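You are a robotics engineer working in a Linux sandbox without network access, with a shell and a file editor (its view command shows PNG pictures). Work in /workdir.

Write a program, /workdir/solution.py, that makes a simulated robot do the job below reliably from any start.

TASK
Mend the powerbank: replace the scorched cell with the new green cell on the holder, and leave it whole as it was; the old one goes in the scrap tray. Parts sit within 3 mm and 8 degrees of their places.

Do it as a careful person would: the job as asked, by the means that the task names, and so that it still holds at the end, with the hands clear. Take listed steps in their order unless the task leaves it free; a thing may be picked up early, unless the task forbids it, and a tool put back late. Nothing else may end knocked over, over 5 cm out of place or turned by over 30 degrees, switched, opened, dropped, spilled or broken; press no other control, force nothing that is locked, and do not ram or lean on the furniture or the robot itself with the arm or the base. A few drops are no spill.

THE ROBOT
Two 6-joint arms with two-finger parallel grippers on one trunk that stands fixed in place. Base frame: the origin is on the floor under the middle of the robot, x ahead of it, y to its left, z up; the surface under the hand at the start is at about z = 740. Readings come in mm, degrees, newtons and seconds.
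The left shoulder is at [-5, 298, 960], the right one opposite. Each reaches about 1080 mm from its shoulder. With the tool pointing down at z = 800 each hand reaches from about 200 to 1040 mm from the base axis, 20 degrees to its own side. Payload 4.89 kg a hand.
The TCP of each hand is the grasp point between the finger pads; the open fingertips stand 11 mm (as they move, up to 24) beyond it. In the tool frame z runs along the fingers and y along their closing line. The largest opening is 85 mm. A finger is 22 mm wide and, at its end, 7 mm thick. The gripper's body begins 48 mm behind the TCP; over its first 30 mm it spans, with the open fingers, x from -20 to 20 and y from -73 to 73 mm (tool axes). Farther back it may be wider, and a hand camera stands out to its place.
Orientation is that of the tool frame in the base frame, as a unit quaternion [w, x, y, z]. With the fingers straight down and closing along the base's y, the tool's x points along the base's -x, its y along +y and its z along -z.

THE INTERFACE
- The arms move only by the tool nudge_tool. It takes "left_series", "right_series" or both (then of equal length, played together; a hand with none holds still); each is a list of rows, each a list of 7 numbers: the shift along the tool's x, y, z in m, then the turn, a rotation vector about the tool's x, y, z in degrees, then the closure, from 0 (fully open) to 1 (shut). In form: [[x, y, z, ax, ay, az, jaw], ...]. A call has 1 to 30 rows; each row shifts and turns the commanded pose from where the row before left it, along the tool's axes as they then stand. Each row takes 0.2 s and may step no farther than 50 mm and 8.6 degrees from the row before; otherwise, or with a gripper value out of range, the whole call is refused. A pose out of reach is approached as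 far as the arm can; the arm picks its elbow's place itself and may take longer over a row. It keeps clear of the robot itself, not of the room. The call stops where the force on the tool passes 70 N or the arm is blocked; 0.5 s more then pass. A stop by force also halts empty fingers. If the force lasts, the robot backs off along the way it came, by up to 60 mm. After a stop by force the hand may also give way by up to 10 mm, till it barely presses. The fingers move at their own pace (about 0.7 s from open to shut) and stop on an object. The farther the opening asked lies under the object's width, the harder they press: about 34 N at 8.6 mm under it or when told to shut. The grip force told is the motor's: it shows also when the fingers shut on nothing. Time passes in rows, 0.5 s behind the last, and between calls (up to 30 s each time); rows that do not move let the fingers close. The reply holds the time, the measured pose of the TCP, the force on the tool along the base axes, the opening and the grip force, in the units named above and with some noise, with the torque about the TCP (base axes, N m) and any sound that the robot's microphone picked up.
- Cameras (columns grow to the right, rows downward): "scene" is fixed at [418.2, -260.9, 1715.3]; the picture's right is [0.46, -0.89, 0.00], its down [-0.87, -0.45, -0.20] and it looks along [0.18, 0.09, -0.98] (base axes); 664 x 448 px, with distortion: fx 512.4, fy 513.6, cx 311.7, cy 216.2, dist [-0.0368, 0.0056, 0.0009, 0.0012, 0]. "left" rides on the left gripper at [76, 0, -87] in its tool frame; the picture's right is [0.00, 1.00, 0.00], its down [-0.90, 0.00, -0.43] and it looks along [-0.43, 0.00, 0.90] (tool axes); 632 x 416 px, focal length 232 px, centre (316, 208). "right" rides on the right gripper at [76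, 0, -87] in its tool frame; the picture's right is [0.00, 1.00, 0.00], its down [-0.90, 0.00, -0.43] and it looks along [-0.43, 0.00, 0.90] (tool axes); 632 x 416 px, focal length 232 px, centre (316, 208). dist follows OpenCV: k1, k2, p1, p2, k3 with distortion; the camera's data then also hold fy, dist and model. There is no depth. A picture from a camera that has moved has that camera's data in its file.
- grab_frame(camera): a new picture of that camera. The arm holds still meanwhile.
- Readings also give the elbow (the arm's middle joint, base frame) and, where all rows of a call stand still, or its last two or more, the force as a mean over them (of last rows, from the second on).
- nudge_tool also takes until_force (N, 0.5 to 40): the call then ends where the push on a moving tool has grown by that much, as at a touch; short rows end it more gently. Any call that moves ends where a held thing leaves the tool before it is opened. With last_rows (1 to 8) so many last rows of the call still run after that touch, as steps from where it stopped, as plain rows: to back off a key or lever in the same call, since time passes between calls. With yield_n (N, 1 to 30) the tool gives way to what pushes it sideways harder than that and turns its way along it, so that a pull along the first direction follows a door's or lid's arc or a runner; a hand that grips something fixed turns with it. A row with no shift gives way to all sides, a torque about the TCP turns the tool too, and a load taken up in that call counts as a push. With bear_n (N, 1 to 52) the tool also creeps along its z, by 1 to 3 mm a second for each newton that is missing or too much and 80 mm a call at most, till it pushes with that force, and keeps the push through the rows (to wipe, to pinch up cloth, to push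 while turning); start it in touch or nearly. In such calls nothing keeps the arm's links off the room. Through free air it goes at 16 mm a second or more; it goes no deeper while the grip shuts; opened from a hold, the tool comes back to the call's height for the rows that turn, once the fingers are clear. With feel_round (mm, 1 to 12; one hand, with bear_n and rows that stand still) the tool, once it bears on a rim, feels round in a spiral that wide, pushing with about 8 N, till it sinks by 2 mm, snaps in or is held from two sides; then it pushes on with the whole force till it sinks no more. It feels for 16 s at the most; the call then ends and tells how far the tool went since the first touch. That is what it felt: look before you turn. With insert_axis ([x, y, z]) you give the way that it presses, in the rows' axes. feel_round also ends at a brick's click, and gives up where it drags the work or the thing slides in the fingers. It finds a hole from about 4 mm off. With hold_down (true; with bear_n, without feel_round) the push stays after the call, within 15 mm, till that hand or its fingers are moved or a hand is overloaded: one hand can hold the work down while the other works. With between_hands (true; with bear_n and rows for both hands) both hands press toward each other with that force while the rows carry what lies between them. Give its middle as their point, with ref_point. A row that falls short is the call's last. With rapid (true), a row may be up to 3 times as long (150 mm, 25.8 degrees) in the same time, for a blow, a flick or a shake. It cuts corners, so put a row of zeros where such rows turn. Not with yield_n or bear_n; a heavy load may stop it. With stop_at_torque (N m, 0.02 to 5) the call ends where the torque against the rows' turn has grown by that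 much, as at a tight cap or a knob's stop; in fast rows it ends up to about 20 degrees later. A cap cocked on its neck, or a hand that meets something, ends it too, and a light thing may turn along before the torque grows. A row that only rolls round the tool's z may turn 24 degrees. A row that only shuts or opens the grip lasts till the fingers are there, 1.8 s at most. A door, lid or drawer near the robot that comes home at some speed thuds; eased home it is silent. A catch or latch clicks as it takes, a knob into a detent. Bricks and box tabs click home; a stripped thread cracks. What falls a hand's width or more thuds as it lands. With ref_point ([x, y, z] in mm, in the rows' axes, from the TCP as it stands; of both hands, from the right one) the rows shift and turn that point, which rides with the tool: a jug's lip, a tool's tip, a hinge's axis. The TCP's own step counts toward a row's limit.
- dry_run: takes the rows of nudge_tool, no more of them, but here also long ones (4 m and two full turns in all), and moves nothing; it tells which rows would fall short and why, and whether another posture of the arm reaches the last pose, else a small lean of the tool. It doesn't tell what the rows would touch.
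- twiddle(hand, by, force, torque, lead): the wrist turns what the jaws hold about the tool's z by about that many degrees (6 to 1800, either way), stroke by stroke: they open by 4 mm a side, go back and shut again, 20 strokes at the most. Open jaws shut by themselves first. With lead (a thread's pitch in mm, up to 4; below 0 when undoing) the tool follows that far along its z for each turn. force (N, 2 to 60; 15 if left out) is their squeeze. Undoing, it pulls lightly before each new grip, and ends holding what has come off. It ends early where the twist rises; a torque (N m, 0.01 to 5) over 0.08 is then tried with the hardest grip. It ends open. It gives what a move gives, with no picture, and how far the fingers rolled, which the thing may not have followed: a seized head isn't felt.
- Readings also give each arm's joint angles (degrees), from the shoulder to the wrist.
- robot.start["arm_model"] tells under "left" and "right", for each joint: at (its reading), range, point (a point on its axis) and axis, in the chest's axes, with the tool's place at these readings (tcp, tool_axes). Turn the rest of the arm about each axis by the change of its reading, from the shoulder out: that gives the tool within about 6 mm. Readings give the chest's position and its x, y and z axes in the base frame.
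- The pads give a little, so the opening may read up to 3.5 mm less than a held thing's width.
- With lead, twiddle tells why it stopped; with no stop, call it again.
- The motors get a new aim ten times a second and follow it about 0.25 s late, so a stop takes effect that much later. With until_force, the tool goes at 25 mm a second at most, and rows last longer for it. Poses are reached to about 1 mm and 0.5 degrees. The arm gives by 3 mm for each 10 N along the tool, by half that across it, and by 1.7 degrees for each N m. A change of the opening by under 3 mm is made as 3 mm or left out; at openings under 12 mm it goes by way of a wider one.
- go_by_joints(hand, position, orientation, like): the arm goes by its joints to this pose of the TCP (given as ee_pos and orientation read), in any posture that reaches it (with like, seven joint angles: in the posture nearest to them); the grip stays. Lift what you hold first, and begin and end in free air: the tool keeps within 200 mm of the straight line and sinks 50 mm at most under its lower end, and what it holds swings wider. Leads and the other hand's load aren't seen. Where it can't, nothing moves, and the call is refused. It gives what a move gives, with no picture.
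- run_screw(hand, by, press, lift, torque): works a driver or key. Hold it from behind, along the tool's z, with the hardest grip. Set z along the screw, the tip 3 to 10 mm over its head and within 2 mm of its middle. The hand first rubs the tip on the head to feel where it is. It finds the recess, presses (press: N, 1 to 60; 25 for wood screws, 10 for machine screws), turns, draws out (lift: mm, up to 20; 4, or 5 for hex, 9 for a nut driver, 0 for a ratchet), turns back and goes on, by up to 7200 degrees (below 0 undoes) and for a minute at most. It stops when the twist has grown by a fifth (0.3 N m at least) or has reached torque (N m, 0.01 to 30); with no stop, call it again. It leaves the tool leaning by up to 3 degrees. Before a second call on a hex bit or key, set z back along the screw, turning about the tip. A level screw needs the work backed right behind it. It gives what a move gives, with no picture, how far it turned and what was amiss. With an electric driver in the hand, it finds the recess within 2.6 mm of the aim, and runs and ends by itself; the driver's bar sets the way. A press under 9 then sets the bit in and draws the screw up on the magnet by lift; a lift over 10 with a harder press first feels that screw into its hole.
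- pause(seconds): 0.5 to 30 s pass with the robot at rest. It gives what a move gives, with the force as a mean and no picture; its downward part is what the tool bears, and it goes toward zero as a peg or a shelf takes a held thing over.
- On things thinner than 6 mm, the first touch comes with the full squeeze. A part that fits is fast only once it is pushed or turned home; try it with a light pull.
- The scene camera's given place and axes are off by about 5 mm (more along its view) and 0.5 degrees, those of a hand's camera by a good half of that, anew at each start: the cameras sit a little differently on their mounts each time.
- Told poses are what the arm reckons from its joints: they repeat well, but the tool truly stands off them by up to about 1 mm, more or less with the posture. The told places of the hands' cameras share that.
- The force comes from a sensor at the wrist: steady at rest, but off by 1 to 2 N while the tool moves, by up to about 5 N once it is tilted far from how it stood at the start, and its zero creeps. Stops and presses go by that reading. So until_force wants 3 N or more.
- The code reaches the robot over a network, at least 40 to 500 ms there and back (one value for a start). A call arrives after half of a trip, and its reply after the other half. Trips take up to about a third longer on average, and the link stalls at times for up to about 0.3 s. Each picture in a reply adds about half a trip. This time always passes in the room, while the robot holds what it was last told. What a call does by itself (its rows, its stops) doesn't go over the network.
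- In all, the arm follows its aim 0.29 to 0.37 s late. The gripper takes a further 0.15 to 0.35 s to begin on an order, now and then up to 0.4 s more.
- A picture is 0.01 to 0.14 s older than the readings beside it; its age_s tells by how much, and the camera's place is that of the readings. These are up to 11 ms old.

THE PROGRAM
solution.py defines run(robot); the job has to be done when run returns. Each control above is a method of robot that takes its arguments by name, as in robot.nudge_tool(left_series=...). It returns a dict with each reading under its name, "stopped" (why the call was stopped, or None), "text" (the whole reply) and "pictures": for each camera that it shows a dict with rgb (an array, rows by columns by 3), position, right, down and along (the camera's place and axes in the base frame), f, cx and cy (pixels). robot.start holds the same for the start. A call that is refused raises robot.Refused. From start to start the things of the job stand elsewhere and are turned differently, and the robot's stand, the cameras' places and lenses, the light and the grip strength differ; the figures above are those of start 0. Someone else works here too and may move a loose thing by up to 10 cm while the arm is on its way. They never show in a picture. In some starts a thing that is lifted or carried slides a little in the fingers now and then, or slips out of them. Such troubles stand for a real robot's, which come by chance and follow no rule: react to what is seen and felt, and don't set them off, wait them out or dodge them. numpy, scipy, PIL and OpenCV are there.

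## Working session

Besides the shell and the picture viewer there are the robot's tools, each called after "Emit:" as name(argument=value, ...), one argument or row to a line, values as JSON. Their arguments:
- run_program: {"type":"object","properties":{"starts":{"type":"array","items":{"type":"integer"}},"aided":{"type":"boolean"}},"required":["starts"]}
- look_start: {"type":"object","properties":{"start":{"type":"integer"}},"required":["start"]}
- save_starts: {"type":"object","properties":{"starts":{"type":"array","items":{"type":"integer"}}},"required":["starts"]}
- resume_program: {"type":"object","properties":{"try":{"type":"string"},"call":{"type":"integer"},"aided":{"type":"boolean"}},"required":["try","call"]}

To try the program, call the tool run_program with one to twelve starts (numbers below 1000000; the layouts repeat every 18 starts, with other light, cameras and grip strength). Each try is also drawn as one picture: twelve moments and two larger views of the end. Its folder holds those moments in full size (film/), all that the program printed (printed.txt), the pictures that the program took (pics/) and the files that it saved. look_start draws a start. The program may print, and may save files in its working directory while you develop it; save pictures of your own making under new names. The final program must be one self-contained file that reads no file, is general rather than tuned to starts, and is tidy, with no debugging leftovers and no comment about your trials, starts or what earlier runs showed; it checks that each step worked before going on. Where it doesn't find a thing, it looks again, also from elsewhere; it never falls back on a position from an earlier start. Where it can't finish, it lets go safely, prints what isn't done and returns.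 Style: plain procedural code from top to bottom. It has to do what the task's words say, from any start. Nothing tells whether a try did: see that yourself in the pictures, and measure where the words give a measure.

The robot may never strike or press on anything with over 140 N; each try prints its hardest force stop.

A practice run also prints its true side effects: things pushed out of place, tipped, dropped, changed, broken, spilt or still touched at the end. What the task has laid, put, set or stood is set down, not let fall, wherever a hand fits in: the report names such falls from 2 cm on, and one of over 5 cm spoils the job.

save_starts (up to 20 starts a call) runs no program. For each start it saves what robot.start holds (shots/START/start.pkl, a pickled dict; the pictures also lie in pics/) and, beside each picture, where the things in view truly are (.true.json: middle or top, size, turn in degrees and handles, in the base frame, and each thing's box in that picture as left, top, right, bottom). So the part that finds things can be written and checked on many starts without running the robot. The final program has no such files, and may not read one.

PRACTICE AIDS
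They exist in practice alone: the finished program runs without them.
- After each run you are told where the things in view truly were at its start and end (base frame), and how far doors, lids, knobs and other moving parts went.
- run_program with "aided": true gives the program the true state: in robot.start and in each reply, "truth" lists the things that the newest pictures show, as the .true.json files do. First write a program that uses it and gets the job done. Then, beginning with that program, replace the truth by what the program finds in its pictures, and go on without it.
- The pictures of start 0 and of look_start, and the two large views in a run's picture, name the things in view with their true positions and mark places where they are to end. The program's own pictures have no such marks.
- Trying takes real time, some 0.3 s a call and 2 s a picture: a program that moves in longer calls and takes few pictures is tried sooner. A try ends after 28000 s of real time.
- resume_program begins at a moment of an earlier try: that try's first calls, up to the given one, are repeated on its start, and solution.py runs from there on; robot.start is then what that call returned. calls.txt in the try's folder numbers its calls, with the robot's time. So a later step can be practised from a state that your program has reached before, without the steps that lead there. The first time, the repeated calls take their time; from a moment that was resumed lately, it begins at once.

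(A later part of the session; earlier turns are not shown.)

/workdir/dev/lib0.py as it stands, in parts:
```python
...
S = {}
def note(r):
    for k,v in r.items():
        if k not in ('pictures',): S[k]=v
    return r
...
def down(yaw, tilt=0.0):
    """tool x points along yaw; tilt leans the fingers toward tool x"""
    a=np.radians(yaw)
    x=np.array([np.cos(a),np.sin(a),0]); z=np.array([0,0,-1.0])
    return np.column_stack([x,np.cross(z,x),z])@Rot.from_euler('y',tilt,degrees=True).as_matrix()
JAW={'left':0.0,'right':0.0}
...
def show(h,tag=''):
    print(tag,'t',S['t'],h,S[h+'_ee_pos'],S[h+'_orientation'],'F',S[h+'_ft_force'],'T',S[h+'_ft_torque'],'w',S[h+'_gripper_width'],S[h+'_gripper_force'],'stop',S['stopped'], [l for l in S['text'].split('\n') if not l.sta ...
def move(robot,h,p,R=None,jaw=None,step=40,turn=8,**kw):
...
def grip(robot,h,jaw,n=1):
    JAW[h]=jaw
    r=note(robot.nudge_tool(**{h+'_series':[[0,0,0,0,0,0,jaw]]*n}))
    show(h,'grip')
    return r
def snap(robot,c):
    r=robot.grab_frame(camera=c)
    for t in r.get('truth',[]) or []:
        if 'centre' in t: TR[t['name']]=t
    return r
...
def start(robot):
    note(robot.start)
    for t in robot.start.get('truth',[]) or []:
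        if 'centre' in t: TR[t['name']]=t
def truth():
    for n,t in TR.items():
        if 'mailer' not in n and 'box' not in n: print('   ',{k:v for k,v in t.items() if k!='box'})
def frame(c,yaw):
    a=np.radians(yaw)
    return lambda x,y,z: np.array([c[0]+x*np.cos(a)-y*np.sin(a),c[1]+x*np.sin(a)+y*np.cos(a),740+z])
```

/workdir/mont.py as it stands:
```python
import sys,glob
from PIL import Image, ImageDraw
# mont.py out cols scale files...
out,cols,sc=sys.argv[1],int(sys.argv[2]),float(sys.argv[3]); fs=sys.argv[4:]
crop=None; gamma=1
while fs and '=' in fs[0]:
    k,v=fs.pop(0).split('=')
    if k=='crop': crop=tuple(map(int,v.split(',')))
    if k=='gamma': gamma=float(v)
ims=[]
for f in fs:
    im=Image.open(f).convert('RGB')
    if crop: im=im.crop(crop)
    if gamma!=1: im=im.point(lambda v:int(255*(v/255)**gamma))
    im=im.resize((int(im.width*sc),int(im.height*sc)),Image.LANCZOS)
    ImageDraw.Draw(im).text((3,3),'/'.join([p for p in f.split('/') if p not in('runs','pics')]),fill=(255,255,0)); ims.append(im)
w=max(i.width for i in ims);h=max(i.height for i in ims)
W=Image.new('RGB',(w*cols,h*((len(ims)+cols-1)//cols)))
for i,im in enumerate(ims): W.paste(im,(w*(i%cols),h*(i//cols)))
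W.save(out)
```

View /workdir/view/a.png

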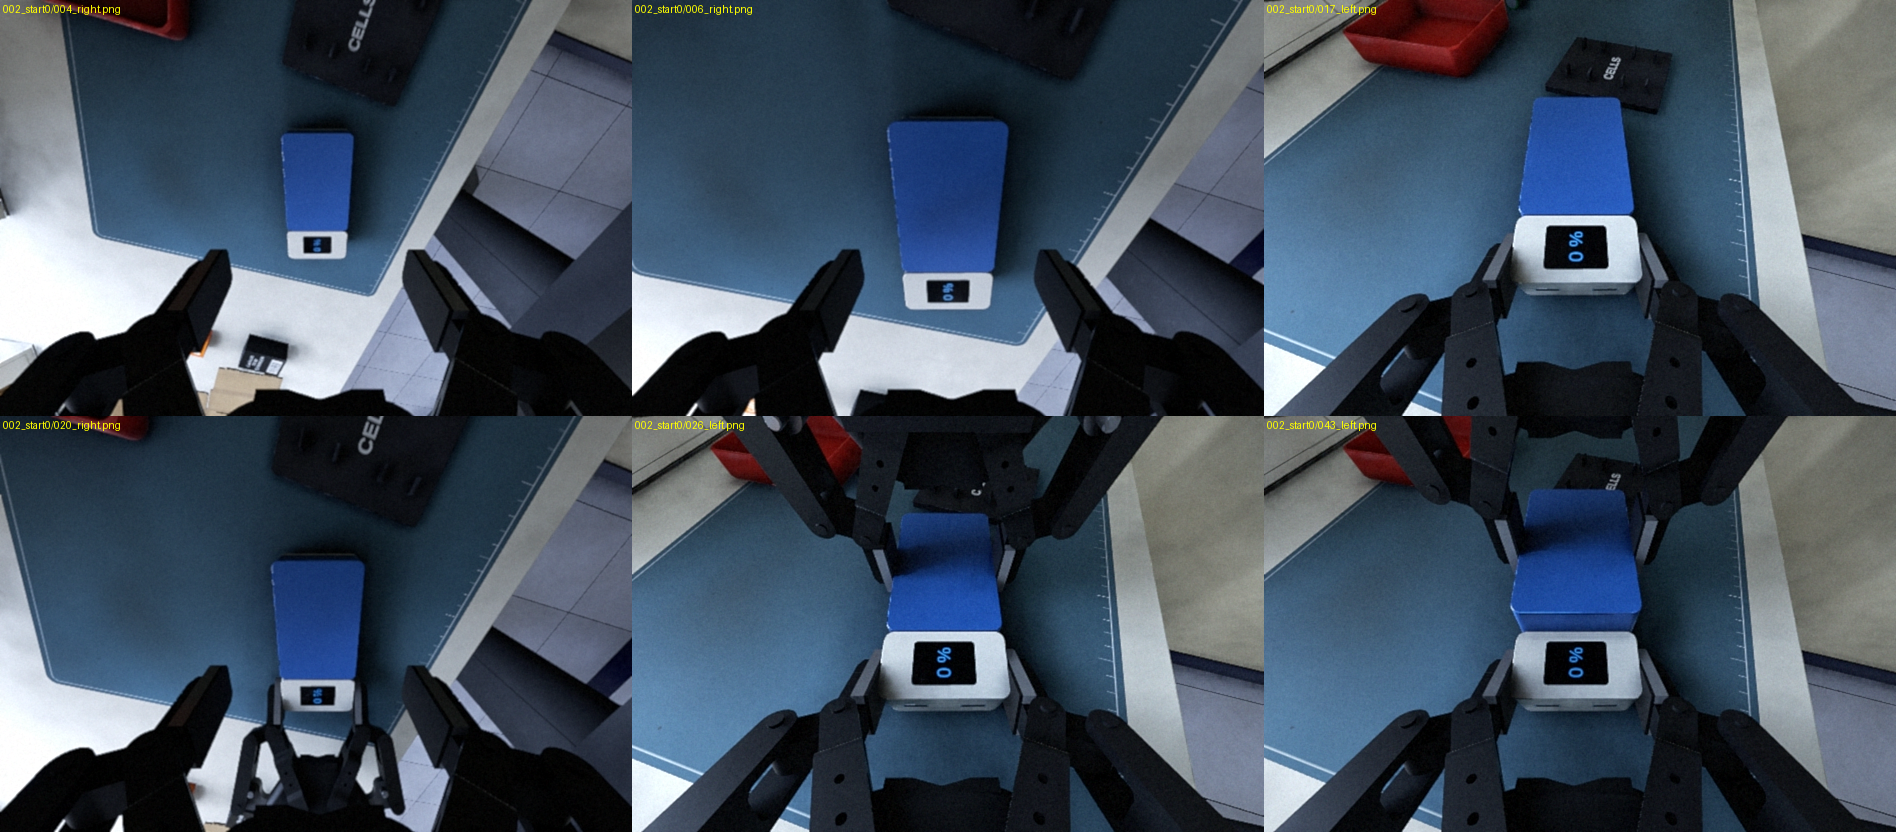

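```bash
cd /workdir && sed -i "s/if not l.startswith(('left_','right_','chest','t:'))/if not l.startswith(('left_','right_','chest','t:')) and 'joints allow' not in l/" dev/lib0.py && cat > dev/e2.py <<'E'
def run(robot):
    start(robot); JAW['left']=JAW['right']=1.0
    yaw=-74; P=frame([499.3,-126],yaw)
    move(robot,'right',P(17,0,110),down(yaw))
    r=snap(robot,'left'); print(r['text'], list(r))
    snap(robot,'right')
    move(robot,'right',[640,-110,850],down(yaw))
    move(robot,'right',[640,-110,775],down(yaw))
    move(robot,'right',[640,-110,760],down(yaw),step=2,until_force=3)
    grip(robot,'right',0.0)
    move(robot,'right',[640,-110,850],down(yaw))
    snap(robot,'left')
    move(robot,'right',P(17,0,100),down(yaw))
    snap(robot,'right'); truth()
    move(robot,'right',P(5,0,50),down(yaw))
    snap(robot,'right')
    move(robot,'right',P(45,0,30),down(yaw))
    snap(robot,'right')
    move(robot,'right',P(45,0,70),down(yaw))
    move(robot,'right',P(25,-10,55),down(yaw-90))
    snap(robot,'right')
    move(robot,'right',P(35,-45,45),down(yaw-90,-40))
    snap(robot,'right')
    snap(robot,'scene');truth()
E
cat dev/lib0.py dev/e2.py > solution.py
```

```text
(no output)
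```

Emit:
resume_program(
  try="002_start0",
  call=36,
  aided=true,
)

```text
start 0: the program ran to its end; ended at 73 s after 21 calls; force stops 0; side effects: bank is still touched; picture: runs/003_start0/film.png
truly, at the start (base frame, mm): powerbank middle [500.0, -126.0, 755.0], turned -74.0 degrees; green cell middle [661.0, -405.0, 749.0], turned 96.0 degrees; powerbank lid middle [504.0, -142.0, 758.0], turned -74.0 degrees; scrap tray top [697.0, -275.0, 743.0], turned -178.0 degrees; black charger box middle [505.0, 140.0, 753.0], turned -96.0 degrees; holder middle [507.0, -272.0, 747.0], turned -93.0 degrees; orange cable box middle [625.0, 140.0, 749.0], turned -96.0 degrees; brown mailer right inner wall middle [515.0, 241.0, 741.0], turned to 0.0 degrees (shut 90.0, open 0.0); brown mailer right wall top middle [515.0, 275.0, 741.0], turned to 0.0 degrees (shut 90.0, open 0.0); scrap tray middle [697.0, -275.0, 754.0], turned 2.0 degrees; brown mailer right outer wall middle [515.0, 310.0, 741.0], turned to -0.0 degrees (shut 90.0, open 0.0); brown mailer right back ear middle [604.0, 319.0, 741.0], turned to -0.0 degrees (shut 90.0, open 0.0)
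truly, at the end (base frame, mm): powerbank middle [499.0, -126.0, 755.0], turned -74.0 degrees; green cell middle [517.0, -138.0, 751.0], turned -74.0 degrees; green cell middle [661.0, -405.0, 749.0], turned 96.0 degrees; cell clamp middle [504.0, -142.0, 755.0], turned -74.0 degrees; powerbank lid middle [640.0, -111.0, 752.0], turned -74.0 degrees; scorched cell middle [490.0, -146.0, 751.0], turned -74.0 degrees; scrap tray top [697.0, -275.0, 743.0], turned -178.0 degrees; holder middle [507.0, -272.0, 747.0], turned -93.0 degrees; black charger box middle [505.0, 140.0, 753.0], turned -96.0 degrees; orange cable box middle [625.0, 140.0, 749.0], turned -96.0 degrees; scrap tray middle [697.0, -275.0, 754.0], turned 2.0 degrees; brown mailer right inner wall middle [515.0, 241.0, 741.0], turned to 0.0 degrees (shut 90.0, open 0.0); brown mailer right wall top middle [515.0, 275.0, 741.0], turned to 0.0 degrees (shut 90.0, open 0.0); brown mailer right outer wall middle [515.0, 310.0, 741.0], turned to -0.0 degrees (shut 90.0, open 0.0); brown mailer right front ear middle [426.0, 319.0, 741.0], turned to -0.0 degrees (shut 90.0, open 0.0); brown mailer right back ear middle [604.0, 319.0, 741.0], turned to -0.0 degrees (shut 90.0, open 0.0)
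truly, parts that move: brown mailer right inner wall turns from 90 (shut) to 0 (open) degrees: 0 at the start, 0 to 0 on the way, 0 at the end; brown mailer right wall top turns from 90 (shut) to 0 (open) degrees: 0 at the start, 0 to 0 on the way, 0 at the end; brown mailer right outer wall turns from 90 (shut) to 0 (open) degrees: -0 at the start, -0 to -0 on the way, -0 at the end; brown mailer right back ear turns from 90 (shut) to 0 (open) degrees: -0 at the start, -0 to -0 on the way, -0 at the end; brown mailer right front ear turns from 90 (shut) to 0 (open) degrees: -0 at the start, -0 to -0 on the way, -0 at the end; brown mailer front wall turns from 90 (shut) to 0 (open) degrees: 0 at the start, 0 to 0 on the way, 0 at the end; brown mailer right lid wing turns from 90 (shut) to 0 (open) degrees: 0 at the start, 0 to 0 on the way, 0 at the end; brown mailer back wall turns from 90 (shut) to 0 (open) degrees: -0 at the start, -0 to -0 on the way, -0 at the end
], 'size': [120.0, 110.0, 28.0], 'yaw': 2.0, 'tilt': 0, 'foot_top_z': [740.0, 768.0]}
    {'name': 'powerbank leaflet', 'centre': [921.0, -211.0, 873.0], 'size': [420.0, 193.0, 265.0], 'yaw': -88.0, 'tilt': 0, 'foot_top_z': [740.0, 1005.0]}
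    {'name': 'cell clamp', 'centre': [504.0, -142.0, 755.0], 'size': [16.0, 52.0, 24.0], 'yaw': -74.0, 'tilt': 0, 'foot_top_z': [743.0, 767.0]}
    {'name': 'scorched cell', 'centre': [490.0, -146.0, 751.0], 'size': [65.0, 18.0, 18.0], 'yaw': -74.0, 'tilt': 5, 'foot_top_z': [742.0, 761.0]}
move->[ 500.7 -130.8  790. ] t 62.6 right [501.1, -130.9, 790.3] [-0.001, 0.799, -0.602, -0.002] F [-0.4, -0.1, 0.1] T [0.01, -0.09, -0.03] w 84.7 0.0 stop None []
move->[ 511.7 -169.3  770. ] t 64.5 right [511.4, -169.6, 769.9] [0.003, 0.798, -0.603, 0.001] F [0.1, 0.3, 0.0] T [-0.06, 0.0, -0.02] w 84.7 0.0 stop None []
move->[ 511.7 -169.3  810. ] t 66.2 right [511.5, -169.3, 810.4] [-0.004, 0.8, -0.6, 0.0] F [-0.3, 0.2, -0.4] T [-0.04, -0.05, -0.04] w 85.1 0.2 stop None []
move->[ 496.6 -152.8  795. ] t 69.6 right [497.3, -152.5, 794.6] [-0.002, -0.137, 0.991, -0.001] F [0.3, -0.2, -0.4] T [0.01, -0.01, -0.04] w 84.7 0.0 stop None []
move->[ 465.7 -172.   785. ] t 72.2 right [465.0, -172.7, 785.3] [0.338, -0.133, 0.931, 0.048] F [0.7, -0.7, 0.5] T [0.07, 0.09, 0.1] w 85.1 0.1 stop None []
    {'name': 'powerbank', 'centre': [499.0, -126.0, 755.0], 'size': [128.0, 60.0, 30.0], 'yaw': -74.0, 'tilt': 0, 'foot_top_z': [740.0, 770.0]}
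    {'name': 'green cell', 'centre': [661.0, -405.0, 749.0], 'size': [65.0, 18.0, 18.0], 'yaw': 96.0, 'tilt': 0, 'foot_top_z': [740.0, 758.0]}
    {'name': 'powerbank lid', 'centre': [640.0, -111.0, 752.0], 'size': [94.0, 60.0, 24.0], 'yaw': -74.0, 'tilt': 0, 'foot_top_z': [740.0, 764.0]}
    {'name': 'holder', 'centre': [507.0, -272.0, 747.0], 'size': [92.0, 104.0, 15.0], 'yaw': -93.0, 'tilt': 0, 'foot_top_z': [740.0, 755.0]}
    {'name': 'scrap tray', 'centre': [697.0, -275.0, 754.0], 'size': [120.0, 110.0, 28.0], 'yaw': 2.0, 'tilt': 0, 'foot_top_z': [740.0, 768.0]}
    {'name': 'powerbank leaflet', 'centre': [921.0, -211.0, 873.0], 'size': [420.0, 193.0, 265.0], 'yaw': -88.0, 'tilt': 0, 'foot_top_z': [740.0, 1005.0]}
    {'name': 'cell clamp', 'centre': [504.0, -142.0, 755.0], 'size': [16.0, 52.0, 24.0], 'yaw': -74.0, 'tilt': 0, 'foot_top_z': [743.0, 767.0]}
    {'name': 'scorched cell', 'centre': [490.0, -146.0, 751.0], 'size': [65.0, 18.0, 18.0], 'yaw': -74.0, 'tilt': 5, 'foot_top_z': [742.0, 761.0]}
```

```bash
cd /workdir && R=runs/003_start0/pics; ls $R; grep -v "'name'" runs/003_start0/printed.txt | cut -c1-400 | head -12; python3 mont.py view/a.png 3 2 crop=166,60,466,340 $(ls $R/*left.png $R/*right.png | sort | tail -6)
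```

```text
046_left.json
046_left.png
047_right.json
047_right.png
055_left.json
055_left.png
058_right.json
058_right.png
060_right.json
060_right.png
062_right.json
062_right.png
066_right.json
066_right.png
069_right.json
069_right.png
070_scene.json
070_scene.png
move->[ 504.  -142.3  850. ] t 49.2 right [504.1, -142.6, 851.0] [-0.001, 0.798, -0.603, -0.001] F [0.0, -0.1, -0.9] T [0.0, -0.01, -0.05] w 59.9 33.7 stop None []
taken ['stopped', 'text', 'taken', 'truth', 'pictures']
move->[ 640 -110  850] t 51.8 right [639.8, -110.0, 849.2] [-0.001, 0.798, -0.603, -0.001] F [-0.6, -0.1, -0.6] T [-0.01, -0.14, -0.01] w 59.9 34.2 stop None []
move->[ 640 -110  775] t 53.1 right [639.6, -109.8, 775.3] [0.0, 0.801, -0.599, 0.003] F [0.4, -0.1, 0.0] T [0.03, 0.04, -0.01] w 59.9 33.4 stop None []
move->[ 640 -110  760] t 55.2 right [639.7, -109.8, 766.9] [0.001, 0.8, -0.6, 0.003] F [-0.2, -0.1, -0.2] T [0.01, -0.02, -0.01] w 59.9 33.7 stop stopped in row 7 (right hand): the force on the tool changed by as much as was asked; the commanded pose now lies on the row's line, as far along as the tool got ["stopped in row 7 (right hand): the force on the tool changed by as much as was asked; the 
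grip t 57.1 right [639.7, -109.8, 767.0] [0.001, 0.798, -0.603, 0.003] F [-0.1, 0.1, 0.2] T [-0.02, -0.02, -0.01] w 84.7 0.1 stop None []
move->[ 640 -110  850] t 58.6 right [640.3, -110.6, 849.5] [0.002, 0.798, -0.603, -0.003] F [-0.2, 0.2, -0.4] T [-0.03, -0.04, -0.04] w 85.1 0.0 stop None []
move->[ 504.  -142.3  840. ] t 60.7 right [504.5, -142.6, 840.2] [-0.002, 0.8, -0.6, 0.0] F [0.2, -0.2, 0.0] T [0.01, 0.02, -0.03] w 84.7 0.0 stop None []
move->[ 500.7 -130.8  790. ] t 62.6 right [501.1, -130.9, 790.3] [-0.001, 0.799, -0.602, -0.002] F [-0.4, -0.1, 0.1] T [0.01, -0.09, -0.03] w 84.7 0.0 stop None []
move->[ 511.7 -169.3  770. ] t 64.5 right [511.4, -169.6, 769.9] [0.003, 0.798, -0.603, 0.001] F [0.1, 0.3, 0.0] T [-0.06, 0.0, -0.02] w 84.7 0.0 stop None []
move->[ 511.7 -169.3  810. ] t 66.2 right [511.5, -169.3, 810.4] [-0.004, 0.8, -0.6, 0.0] F [-0.3, 0.2, -0.4] T [-0.04, -0.05, -0.04] w 85.1 0.2 stop None []
move->[ 496.6 -152.8  795. ] t 69.6 right [497.3, -152.5, 794.6] [-0.002, -0.137, 0.991, -0.001] F [0.3, -0.2, -0.4] T [0.01, -0.01, -0.04] w 84.7 0.0 stop None []
```

View /workdir/view/a.png

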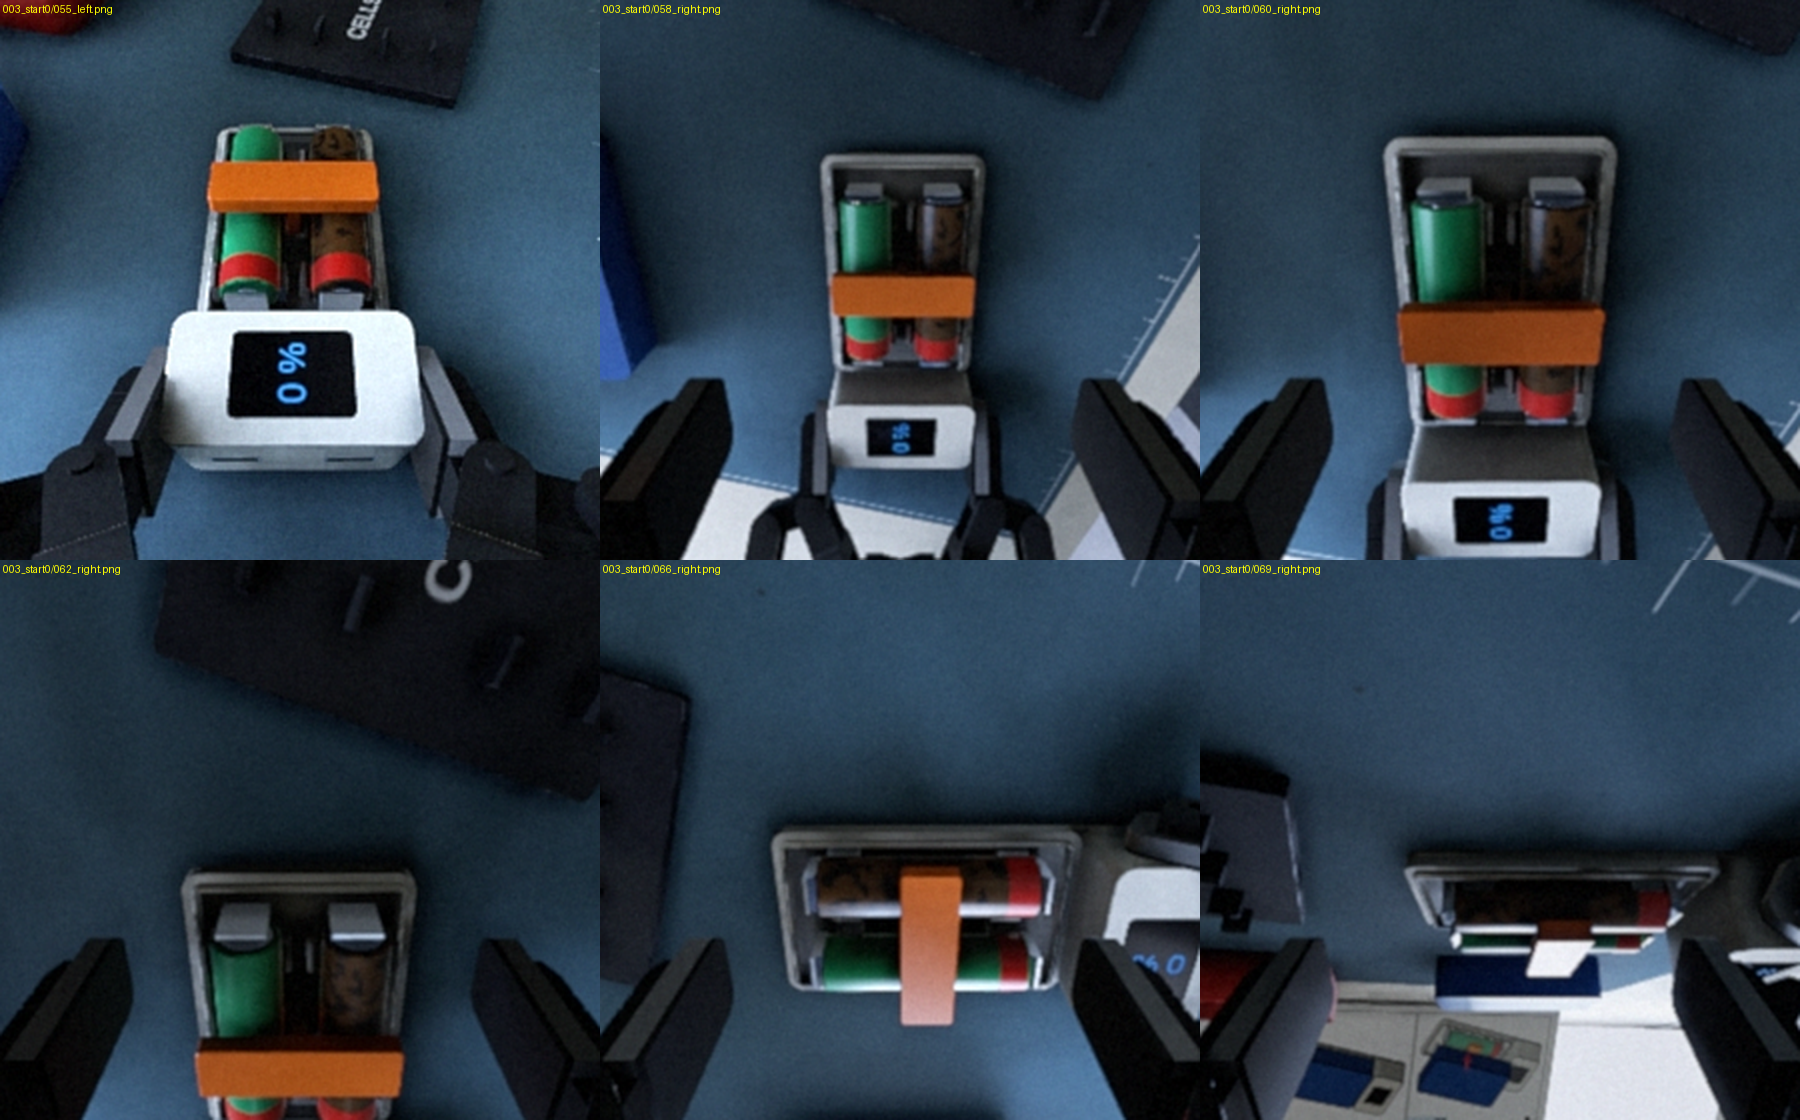

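```bash
cd /workdir && cat runs/003_start0/calls.txt | tail -22; cat > dev/e3.py <<'E'
def run(robot):
    start(robot); JAW['left']=1.0; JAW['right']=0
    yaw=-74; P=frame([499.1,-125.6],yaw)
    move(robot,'right',P(17,0,60),down(yaw),jaw=0.2)
    move(robot,'right',P(17,0,36),down(yaw),step=10,until_force=5)
    snap(robot,'left')
    grip(robot,'right',1.0)
    snap(robot,'left')
    for i in range(8):
        note(robot.nudge_tool(right_series=[[0,0,-0.001,0,0,0,1.0]])); show('right')
    move(robot,'right',P(17,0,80),down(yaw))
    snap(robot,'left'); snap(robot,'right');truth()
    move(robot,'right',P(0,0,100),down(yaw))
    snap(robot,'left')
    move(robot,'right',P(10,0,100),down(yaw-70))
    snap(robot,'left')
    move(robot,'right',[600,-215,840],down(yaw))
    move(robot,'right',[600,-215,780],down(yaw))
    move(robot,'right',[600,-215,765],down(yaw),step=1,until_force=3)
    grip(robot,'right',0.2)
    move(robot,'right',[600,-215,830],down(yaw))
    snap(robot,'right'); snap(robot,'left');truth()
    move(robot,'right',P(-10,0,80),down(yaw))
    snap(robot,'right')
    move(robot,'right',P(0,0,50),down(yaw))
    snap(robot,'right')
E
cat dev/lib0.py dev/e3.py > solution.py
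```

```text
36 47.9 s nudge_tool
37 49.2 s nudge_tool
38 49.5 s grab_frame
39 49.9 s grab_frame
40 51.8 s nudge_tool
41 53.1 s nudge_tool
42 55.2 s nudge_tool
43 57.1 s nudge_tool
44 58.6 s nudge_tool
45 58.9 s grab_frame
46 60.7 s nudge_tool
47 61.0 s grab_frame
48 62.6 s nudge_tool
49 62.9 s grab_frame
50 64.5 s nudge_tool
51 64.8 s grab_frame
52 66.2 s nudge_tool
53 69.6 s nudge_tool
54 69.9 s grab_frame
55 72.2 s nudge_tool
56 72.5 s grab_frame
57 72.9 s grab_frame
```

Emit:
resume_program(
  try="003_start0",
  call=46,
  aided=true,
)

```text
start 0: the program ran to its end; ended at 98 s after 31 calls; force stops 0; side effects: bank is still touched; picture: runs/004_start0/film.png
truly, at the start (base frame, mm): powerbank middle [500.0, -126.0, 755.0], turned -74.0 degrees; green cell middle [661.0, -405.0, 749.0], turned 96.0 degrees; powerbank lid middle [504.0, -142.0, 758.0], turned -74.0 degrees; scrap tray top [697.0, -275.0, 743.0], turned -178.0 degrees; black charger box middle [505.0, 140.0, 753.0], turned -96.0 degrees; holder middle [507.0, -272.0, 747.0], turned -93.0 degrees; orange cable box middle [625.0, 140.0, 749.0], turned -96.0 degrees; brown mailer right inner wall middle [515.0, 241.0, 741.0], turned to 0.0 degrees (shut 90.0, open 0.0); brown mailer right wall top middle [515.0, 275.0, 741.0], turned to 0.0 degrees (shut 90.0, open 0.0); scrap tray middle [697.0, -275.0, 754.0], turned 2.0 degrees; brown mailer right outer wall middle [515.0, 310.0, 741.0], turned to -0.0 degrees (shut 90.0, open 0.0); brown mailer right back ear middle [604.0, 319.0, 741.0], turned to -0.0 degrees (shut 90.0, open 0.0)
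truly, at the end (base frame, mm): powerbank middle [499.0, -126.0, 755.0], turned -74.0 degrees; green cell middle [517.0, -138.0, 751.0], turned -74.0 degrees; green cell middle [661.0, -405.0, 749.0], turned 96.0 degrees; cell clamp middle [600.0, -216.0, 752.0], turned -73.0 degrees; powerbank lid middle [640.0, -111.0, 752.0], turned -74.0 degrees; scorched cell middle [490.0, -146.0, 751.0], turned -74.0 degrees; scrap tray top [697.0, -275.0, 743.0], turned -178.0 degrees; holder middle [507.0, -272.0, 747.0], turned -93.0 degrees; black charger box middle [505.0, 140.0, 753.0], turned -96.0 degrees; scrap tray middle [697.0, -275.0, 754.0], turned 2.0 degrees; orange cable box middle [625.0, 140.0, 749.0], turned -96.0 degrees; brown mailer right inner wall middle [515.0, 241.0, 741.0], turned to 0.0 degrees (shut 90.0, open 0.0); brown mailer right wall top middle [515.0, 275.0, 741.0], turned to 0.0 degrees (shut 90.0, open 0.0); brown mailer right outer wall middle [515.0, 310.0, 741.0], turned to -0.0 degrees (shut 90.0, open 0.0); brown mailer right front ear middle [426.0, 319.0, 741.0], turned to -0.0 degrees (shut 90.0, open 0.0); brown mailer right back ear middle [604.0, 319.0, 741.0], turned to -0.0 degrees (shut 90.0, open 0.0)
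truly, parts that move: brown mailer right inner wall turns from 90 (shut) to 0 (open) degrees: 0 at the start, 0 to 0 on the way, 0 at the end; brown mailer right wall top turns from 90 (shut) to 0 (open) degrees: 0 at the start, 0 to 0 on the way, 0 at the end; brown mailer right outer wall turns from 90 (shut) to 0 (open) degrees: -0 at the start, -0 to -0 on the way, -0 at the end; brown mailer right back ear turns from 90 (shut) to 0 (open) degrees: -0 at the start, -0 to -0 on the way, -0 at the end; brown mailer right front ear turns from 90 (shut) to 0 (open) degrees: -0 at the start, -0 to -0 on the way, -0 at the end; brown mailer right lid wing turns from 90 (shut) to 0 (open) degrees: 0 at the start, 0 to 0 on the way, 0 at the end
214.0, 840.8] [0.001, 0.798, -0.603, 0.0] F [-0.3, -0.2, -0.1] T [0.0, -0.03, 0.0] w 52.2 33.9 stop None []
move->[ 600 -215  780] t 87.4 right [600.1, -215.4, 779.4] [0.001, 0.8, -0.6, -0.001] F [0.3, -0.1, 0.1] T [0.0, 0.03, -0.01] w 52.2 33.5 stop None []
move->[ 600 -215  765] t 89.9 right [599.9, -215.4, 773.8] [0.001, 0.8, -0.6, -0.001] F [0.4, 0.3, 0.0] T [-0.08, -0.01, -0.01] w 52.2 33.3 stop stopped in row 9 (right hand): the force on the tool changed by as much as was asked; the commanded pose now lies on the row's line, as far along as the tool got ["stopped in row 9 (right hand): the force on the tool changed by as much as was asked; the commanded pose now lies on the row's line, as far along as the tool got"]
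grip t 91.4 right [599.9, -215.3, 773.8] [0.001, 0.8, -0.6, -0.001] F [0.3, 0.2, -0.3] T [-0.06, 0.01, -0.01] w 68.5 0.0 stop None []
move->[ 600 -215  830] t 92.7 right [599.5, -215.4, 830.2] [-0.003, 0.798, -0.603, 0.001] F [0.2, 0.3, -0.8] T [-0.08, 0.02, -0.04] w 68.5 0.1 stop None []
    {'name': 'powerbank', 'centre': [499.0, -126.0, 755.0], 'size': [128.0, 60.0, 30.0], 'yaw': -74.0, 'tilt': 0, 'foot_top_z': [740.0, 770.0]}
    {'name': 'green cell', 'centre': [661.0, -405.0, 749.0], 'size': [65.0, 18.0, 18.0], 'yaw': 96.0, 'tilt': 0, 'foot_top_z': [740.0, 758.0]}
    {'name': 'powerbank lid', 'centre': [640.0, -111.0, 752.0], 'size': [94.0, 60.0, 24.0], 'yaw': -74.0, 'tilt': 0, 'foot_top_z': [740.0, 764.0]}
    {'name': 'holder', 'centre': [507.0, -272.0, 747.0], 'size': [92.0, 104.0, 15.0], 'yaw': -93.0, 'tilt': 0, 'foot_top_z': [740.0, 755.0]}
    {'name': 'scrap tray', 'centre': [697.0, -275.0, 754.0], 'size': [120.0, 110.0, 28.0], 'yaw': 2.0, 'tilt': 0, 'foot_top_z': [740.0, 768.0]}
    {'name': 'powerbank leaflet', 'centre': [921.0, -211.0, 873.0], 'size': [420.0, 193.0, 265.0], 'yaw': -88.0, 'tilt': 0, 'foot_top_z': [740.0, 1005.0]}
    {'name': 'cell clamp', 'centre': [600.0, -216.0, 752.0], 'size': [16.0, 52.0, 24.0], 'yaw': -73.0, 'tilt': 0, 'foot_top_z': [740.0, 764.0]}
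    {'name': 'scorched cell', 'centre': [490.0, -146.0, 751.0], 'size': [65.0, 18.0, 18.0], 'yaw': -74.0, 'tilt': 5, 'foot_top_z': [742.0, 761.0]}
move->[ 496.3 -116.   820. ] t 95.4 right [496.1, -115.3, 819.8] [0.0, 0.798, -0.603, 0.001] F [0.2, 0.2, -0.6] T [-0.01, 0.0, 0.0] w 68.5 0.1 stop None []
move->[ 499.1 -125.6  790. ] t 96.9 right [499.9, -126.3, 790.3] [0.0, 0.798, -0.603, 0.0] F [0.6, 0.8, -0.5] T [-0.12, 0.03, -0.01] w 68.5 0.0 stop None []
```

```bash
cd /workdir && R=runs/004_start0/pics; grep -v "'name'" runs/004_start0/printed.txt | cut -c1-200 | head -12; python3 mont.py view/a.png 3 1.8 crop=166,0,466,340 gamma=0.8 $(ls $R/*left.png $R/*right.png | sort | sed -n '2p;3p;4p;6p;8p;10p')
```

```text
move->[ 503.8 -141.9  800. ] t 62.5 right [503.5, -142.1, 800.5] [-0.001, 0.8, -0.6, -0.001] F [0.3, -0.1, -0.3] T [0.01, 0.02, -0.01] w 68.1 0.1 stop None []
move->[ 503.8 -141.9  776. ] t 64.4 right [504.2, -141.6, 775.9] [-0.001, 0.798, -0.603, -0.001] F [0.2, 0.1, 0.2] T [-0.01, 0.01, -0.01] w 68.1 0.1 stop None []
grip t 67.2 right [504.2, -141.6, 776.1] [0.0, 0.798, -0.603, -0.001] F [0.2, 0.1, -0.5] T [-0.03, 0.01, -0.01] w 52.2 33.4 stop None []
 t 68.8 right [504.2, -141.6, 776.1] [0.0, 0.798, -0.603, -0.001] F [0.3, -0.1, -0.4] T [0.0, 0.04, -0.03] w 52.2 33.5 stop None []
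 t 70.0 right [504.2, -141.7, 776.4] [0.0, 0.798, -0.603, -0.001] F [0.3, 0.0, -2.6] T [0.0, 0.0, -0.02] w 52.2 33.7 stop None []
 t 71.0 right [504.4, -141.7, 778.9] [0.0, 0.798, -0.603, -0.001] F [-0.1, -0.2, 0.1] T [0.03, -0.03, -0.01] w 52.2 33.4 stop None ['heard: pop']
 t 72.2 right [504.1, -141.9, 779.7] [0.0, 0.798, -0.603, -0.001] F [0.2, 0.1, -0.7] T [-0.01, 0.0, -0.03] w 52.2 32.9 stop None []
 t 73.3 right [504.2, -141.7, 780.8] [0.0, 0.798, -0.603, -0.001] F [-0.3, -0.3, -0.6] T [0.04, -0.05, -0.04] w 52.2 33.5 stop None []
 t 74.4 right [504.0, -141.8, 781.8] [0.0, 0.798, -0.603, -0.001] F [-0.1, -0.3, -0.6] T [0.05, -0.03, -0.03] w 52.2 33.7 stop None []
 t 75.6 right [504.2, -141.8, 782.8] [0.0, 0.798, -0.603, -0.001] F [-0.1, -0.2, -0.6] T [0.03, -0.03, -0.04] w 52.2 34.4 stop None []
 t 76.7 right [504.2, -141.8, 783.8] [0.0, 0.798, -0.603, -0.001] F [-0.2, -0.1, -0.8] T [0.01, -0.07, -0.05] w 52.2 33.4 stop None []
move->[ 503.8 -141.9  820. ] t 77.8 right [503.4, -142.2, 820.2] [0.0, 0.798, -0.603, -0.001] F [0.0, 0.6, -0.7] T [-0.1, -0.02, -0.06] w 52.2 34.0 stop None []
```

View /workdir/view/a.png

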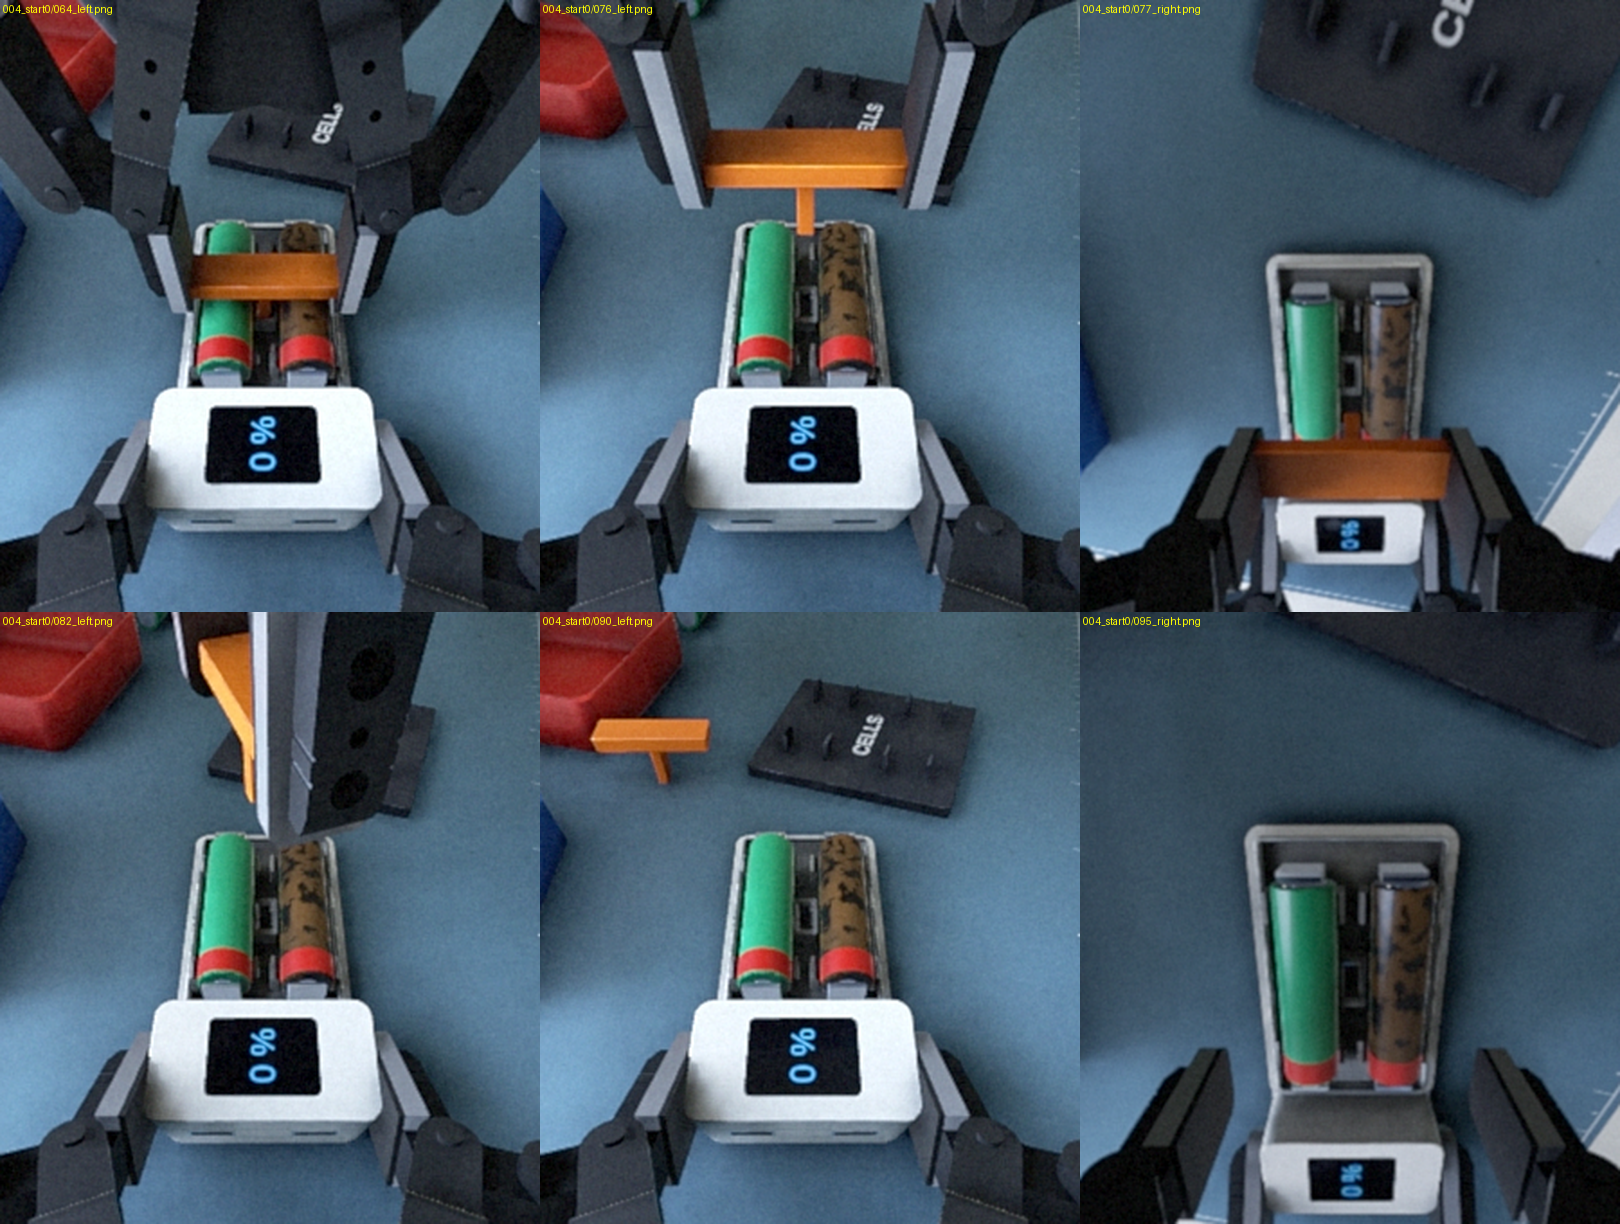

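```bash
cd /workdir && tail -3 runs/004_start0/calls.txt; cat >> dev/lib0.py <<'E'
import builtins
def print(*a):
    with open('log.txt','a') as f: builtins.print(*a,file=f)
def show(h,tag=''):
    print(tag,S['t'],h[0],S[h+'_ee_pos'],'F',S[h+'_ft_force'],'w',S[h+'_gripper_width'],S[h+'_gripper_force'], [l[:70] for l in S['text'].split('\n') if not l.startswith(('left_','right_','chest','t:')) and 'joints allow' not in l])
def snap(robot,c):
    r=robot.grab_frame(camera=c)
    print('  snap',c,[(t['name'],t['centre'],t['yaw'],t['tilt']) for t in r.get('truth',[]) or [] if 'centre' in t and ('cell' in t['name'] or t['name'] in('powerbank','powerbank lid'))])
    return r
def steps(robot,dz,n):
    for i in range(n):
        note(robot.nudge_tool(right_series=[[0,0,dz/1000,0,0,0,JAW['right']]])); show('right')
        if S['right_ft_force'][2]>28: break
E
cat > dev/e4.py <<'E'
def run(robot):
    start(robot); JAW['left']=1.0; JAW['right']=0.2
    yaw=-74; P=frame([499.1,-125.6],yaw)
    move(robot,'right',P(17,-14,55),down(yaw),jaw=0.745)
    move(robot,'right',P(17,-14,48),down(yaw))
    snap(robot,'left'); snap(robot,'right')
    move(robot,'right',P(17,-14,28),down(yaw),step=2,until_force=4)
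    snap(robot,'left'); snap(robot,'right')
    steps(robot,-0.7,1)
    grip(robot,'right',1.0)
    snap(robot,'left')
    steps(robot,-1,7)
    move(robot,'right',P(17,-14,100),down(yaw))
    snap(robot,'left'); snap(robot,'right')
    move(robot,'right',[697,-275,840],down(-88))
    move(robot,'right',[697,-275,785],down(-88))
    move(robot,'right',[697,-275,765],down(-88),step=2,until_force=3)
    grip(robot,'right',0.65)
    move(robot,'right',[697,-275,840],down(-88))
    snap(robot,'left')
    move(robot,'right',P(0,0,50),down(yaw))
    snap(robot,'right')
    move(robot,'right',P(17,0,100),down(yaw))
    move(robot,'right',[661,-405,840],down(96),jaw=0.5)
    snap(robot,'right')
E
cat dev/lib0.py dev/e4.py > solution.py
```

```text
75 95.7 s grab_frame
76 96.9 s nudge_tool
77 97.2 s grab_frame
```

Emit:
resume_program(
  try="004_start0",
  call=76,
  aided=true,
)

```text
start 0: the program ran to its end; ended at 134 s after 31 calls; force stops 0; side effects: bank is still touched; picture: runs/005_start0/film.png
truly, at the start (base frame, mm): powerbank middle [500.0, -126.0, 755.0], turned -74.0 degrees; green cell middle [661.0, -405.0, 749.0], turned 96.0 degrees; powerbank lid middle [504.0, -142.0, 758.0], turned -74.0 degrees; scrap tray top [697.0, -275.0, 743.0], turned -178.0 degrees; black charger box middle [505.0, 140.0, 753.0], turned -96.0 degrees; holder middle [507.0, -272.0, 747.0], turned -93.0 degrees; orange cable box middle [625.0, 140.0, 749.0], turned -96.0 degrees; brown mailer right inner wall middle [515.0, 241.0, 741.0], turned to 0.0 degrees (shut 90.0, open 0.0); brown mailer right wall top middle [515.0, 275.0, 741.0], turned to 0.0 degrees (shut 90.0, open 0.0); scrap tray middle [697.0, -275.0, 754.0], turned 2.0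 degrees; brown mailer right outer wall middle [515.0, 310.0, 741.0], turned to -0.0 degrees (shut 90.0, open 0.0); brown mailer right back ear middle [604.0, 319.0, 741.0], turned to -0.0 degrees (shut 90.0, open 0.0)
truly, at the end (base frame, mm): powerbank middle [500.0, -126.0, 755.0], turned -74.0 degrees; green cell middle [519.0, -138.0, 752.0], turned -74.0 degrees; green cell middle [661.0, -405.0, 749.0], turned 96.0 degrees; cell clamp middle [600.0, -216.0, 752.0], turned -73.0 degrees; powerbank lid middle [640.0, -111.0, 752.0], turned -74.0 degrees; scorched cell middle [698.0, -276.0, 753.0], turned -88.0 degrees; scrap tray top [697.0, -275.0, 743.0], turned -178.0 degrees; holder middle [507.0, -272.0, 747.0], turned -93.0 degrees; scrap tray middle [697.0, -275.0, 754.0], turned 2.0 degrees; black charger box middle [505.0, 140.0, 753.0], turned -96.0 degrees; orange cable box middle [625.0, 140.0, 749.0], turned -96.0 degrees; brown mailer right inner wall middle [515.0, 241.0, 741.0], turned to 0.0 degrees (shut 90.0, open 0.0); powerbank leaflet middle [921.0, -211.0, 873.0], turned -88.0 degrees; brown mailer right wall top middle [515.0, 275.0, 741.0], turned to 0.0 degrees (shut 90.0, open 0.0); brown mailer right outer wall middle [515.0, 310.0, 741.0], turned to -0.0 degrees (shut 90.0, open 0.0); brown mailer right front ear middle [426.0, 319.0, 741.0], turned to -0.0 degrees (shut 90.0, open 0.0)
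truly, parts that move: brown mailer right inner wall turns from 90 (shut) to 0 (open) degrees: 0 at the start, 0 to 0 on the way, 0 at the end; brown mailer right wall top turns from 90 (shut) to 0 (open) degrees: 0 at the start, 0 to 0 on the way, 0 at the end; brown mailer right outer wall turns from 90 (shut) to 0 (open) degrees: -0 at the start, -0 to -0 on the way, -0 at the end; brown mailer right back ear turns from 90 (shut) to 0 (open) degrees: -0 at the start, -0 to -0 on the way, -0 at the end; brown mailer right front ear turns from 90 (shut) to 0 (open) degrees: -0 at the start, -0 to -0 on the way, -0 at the end
```

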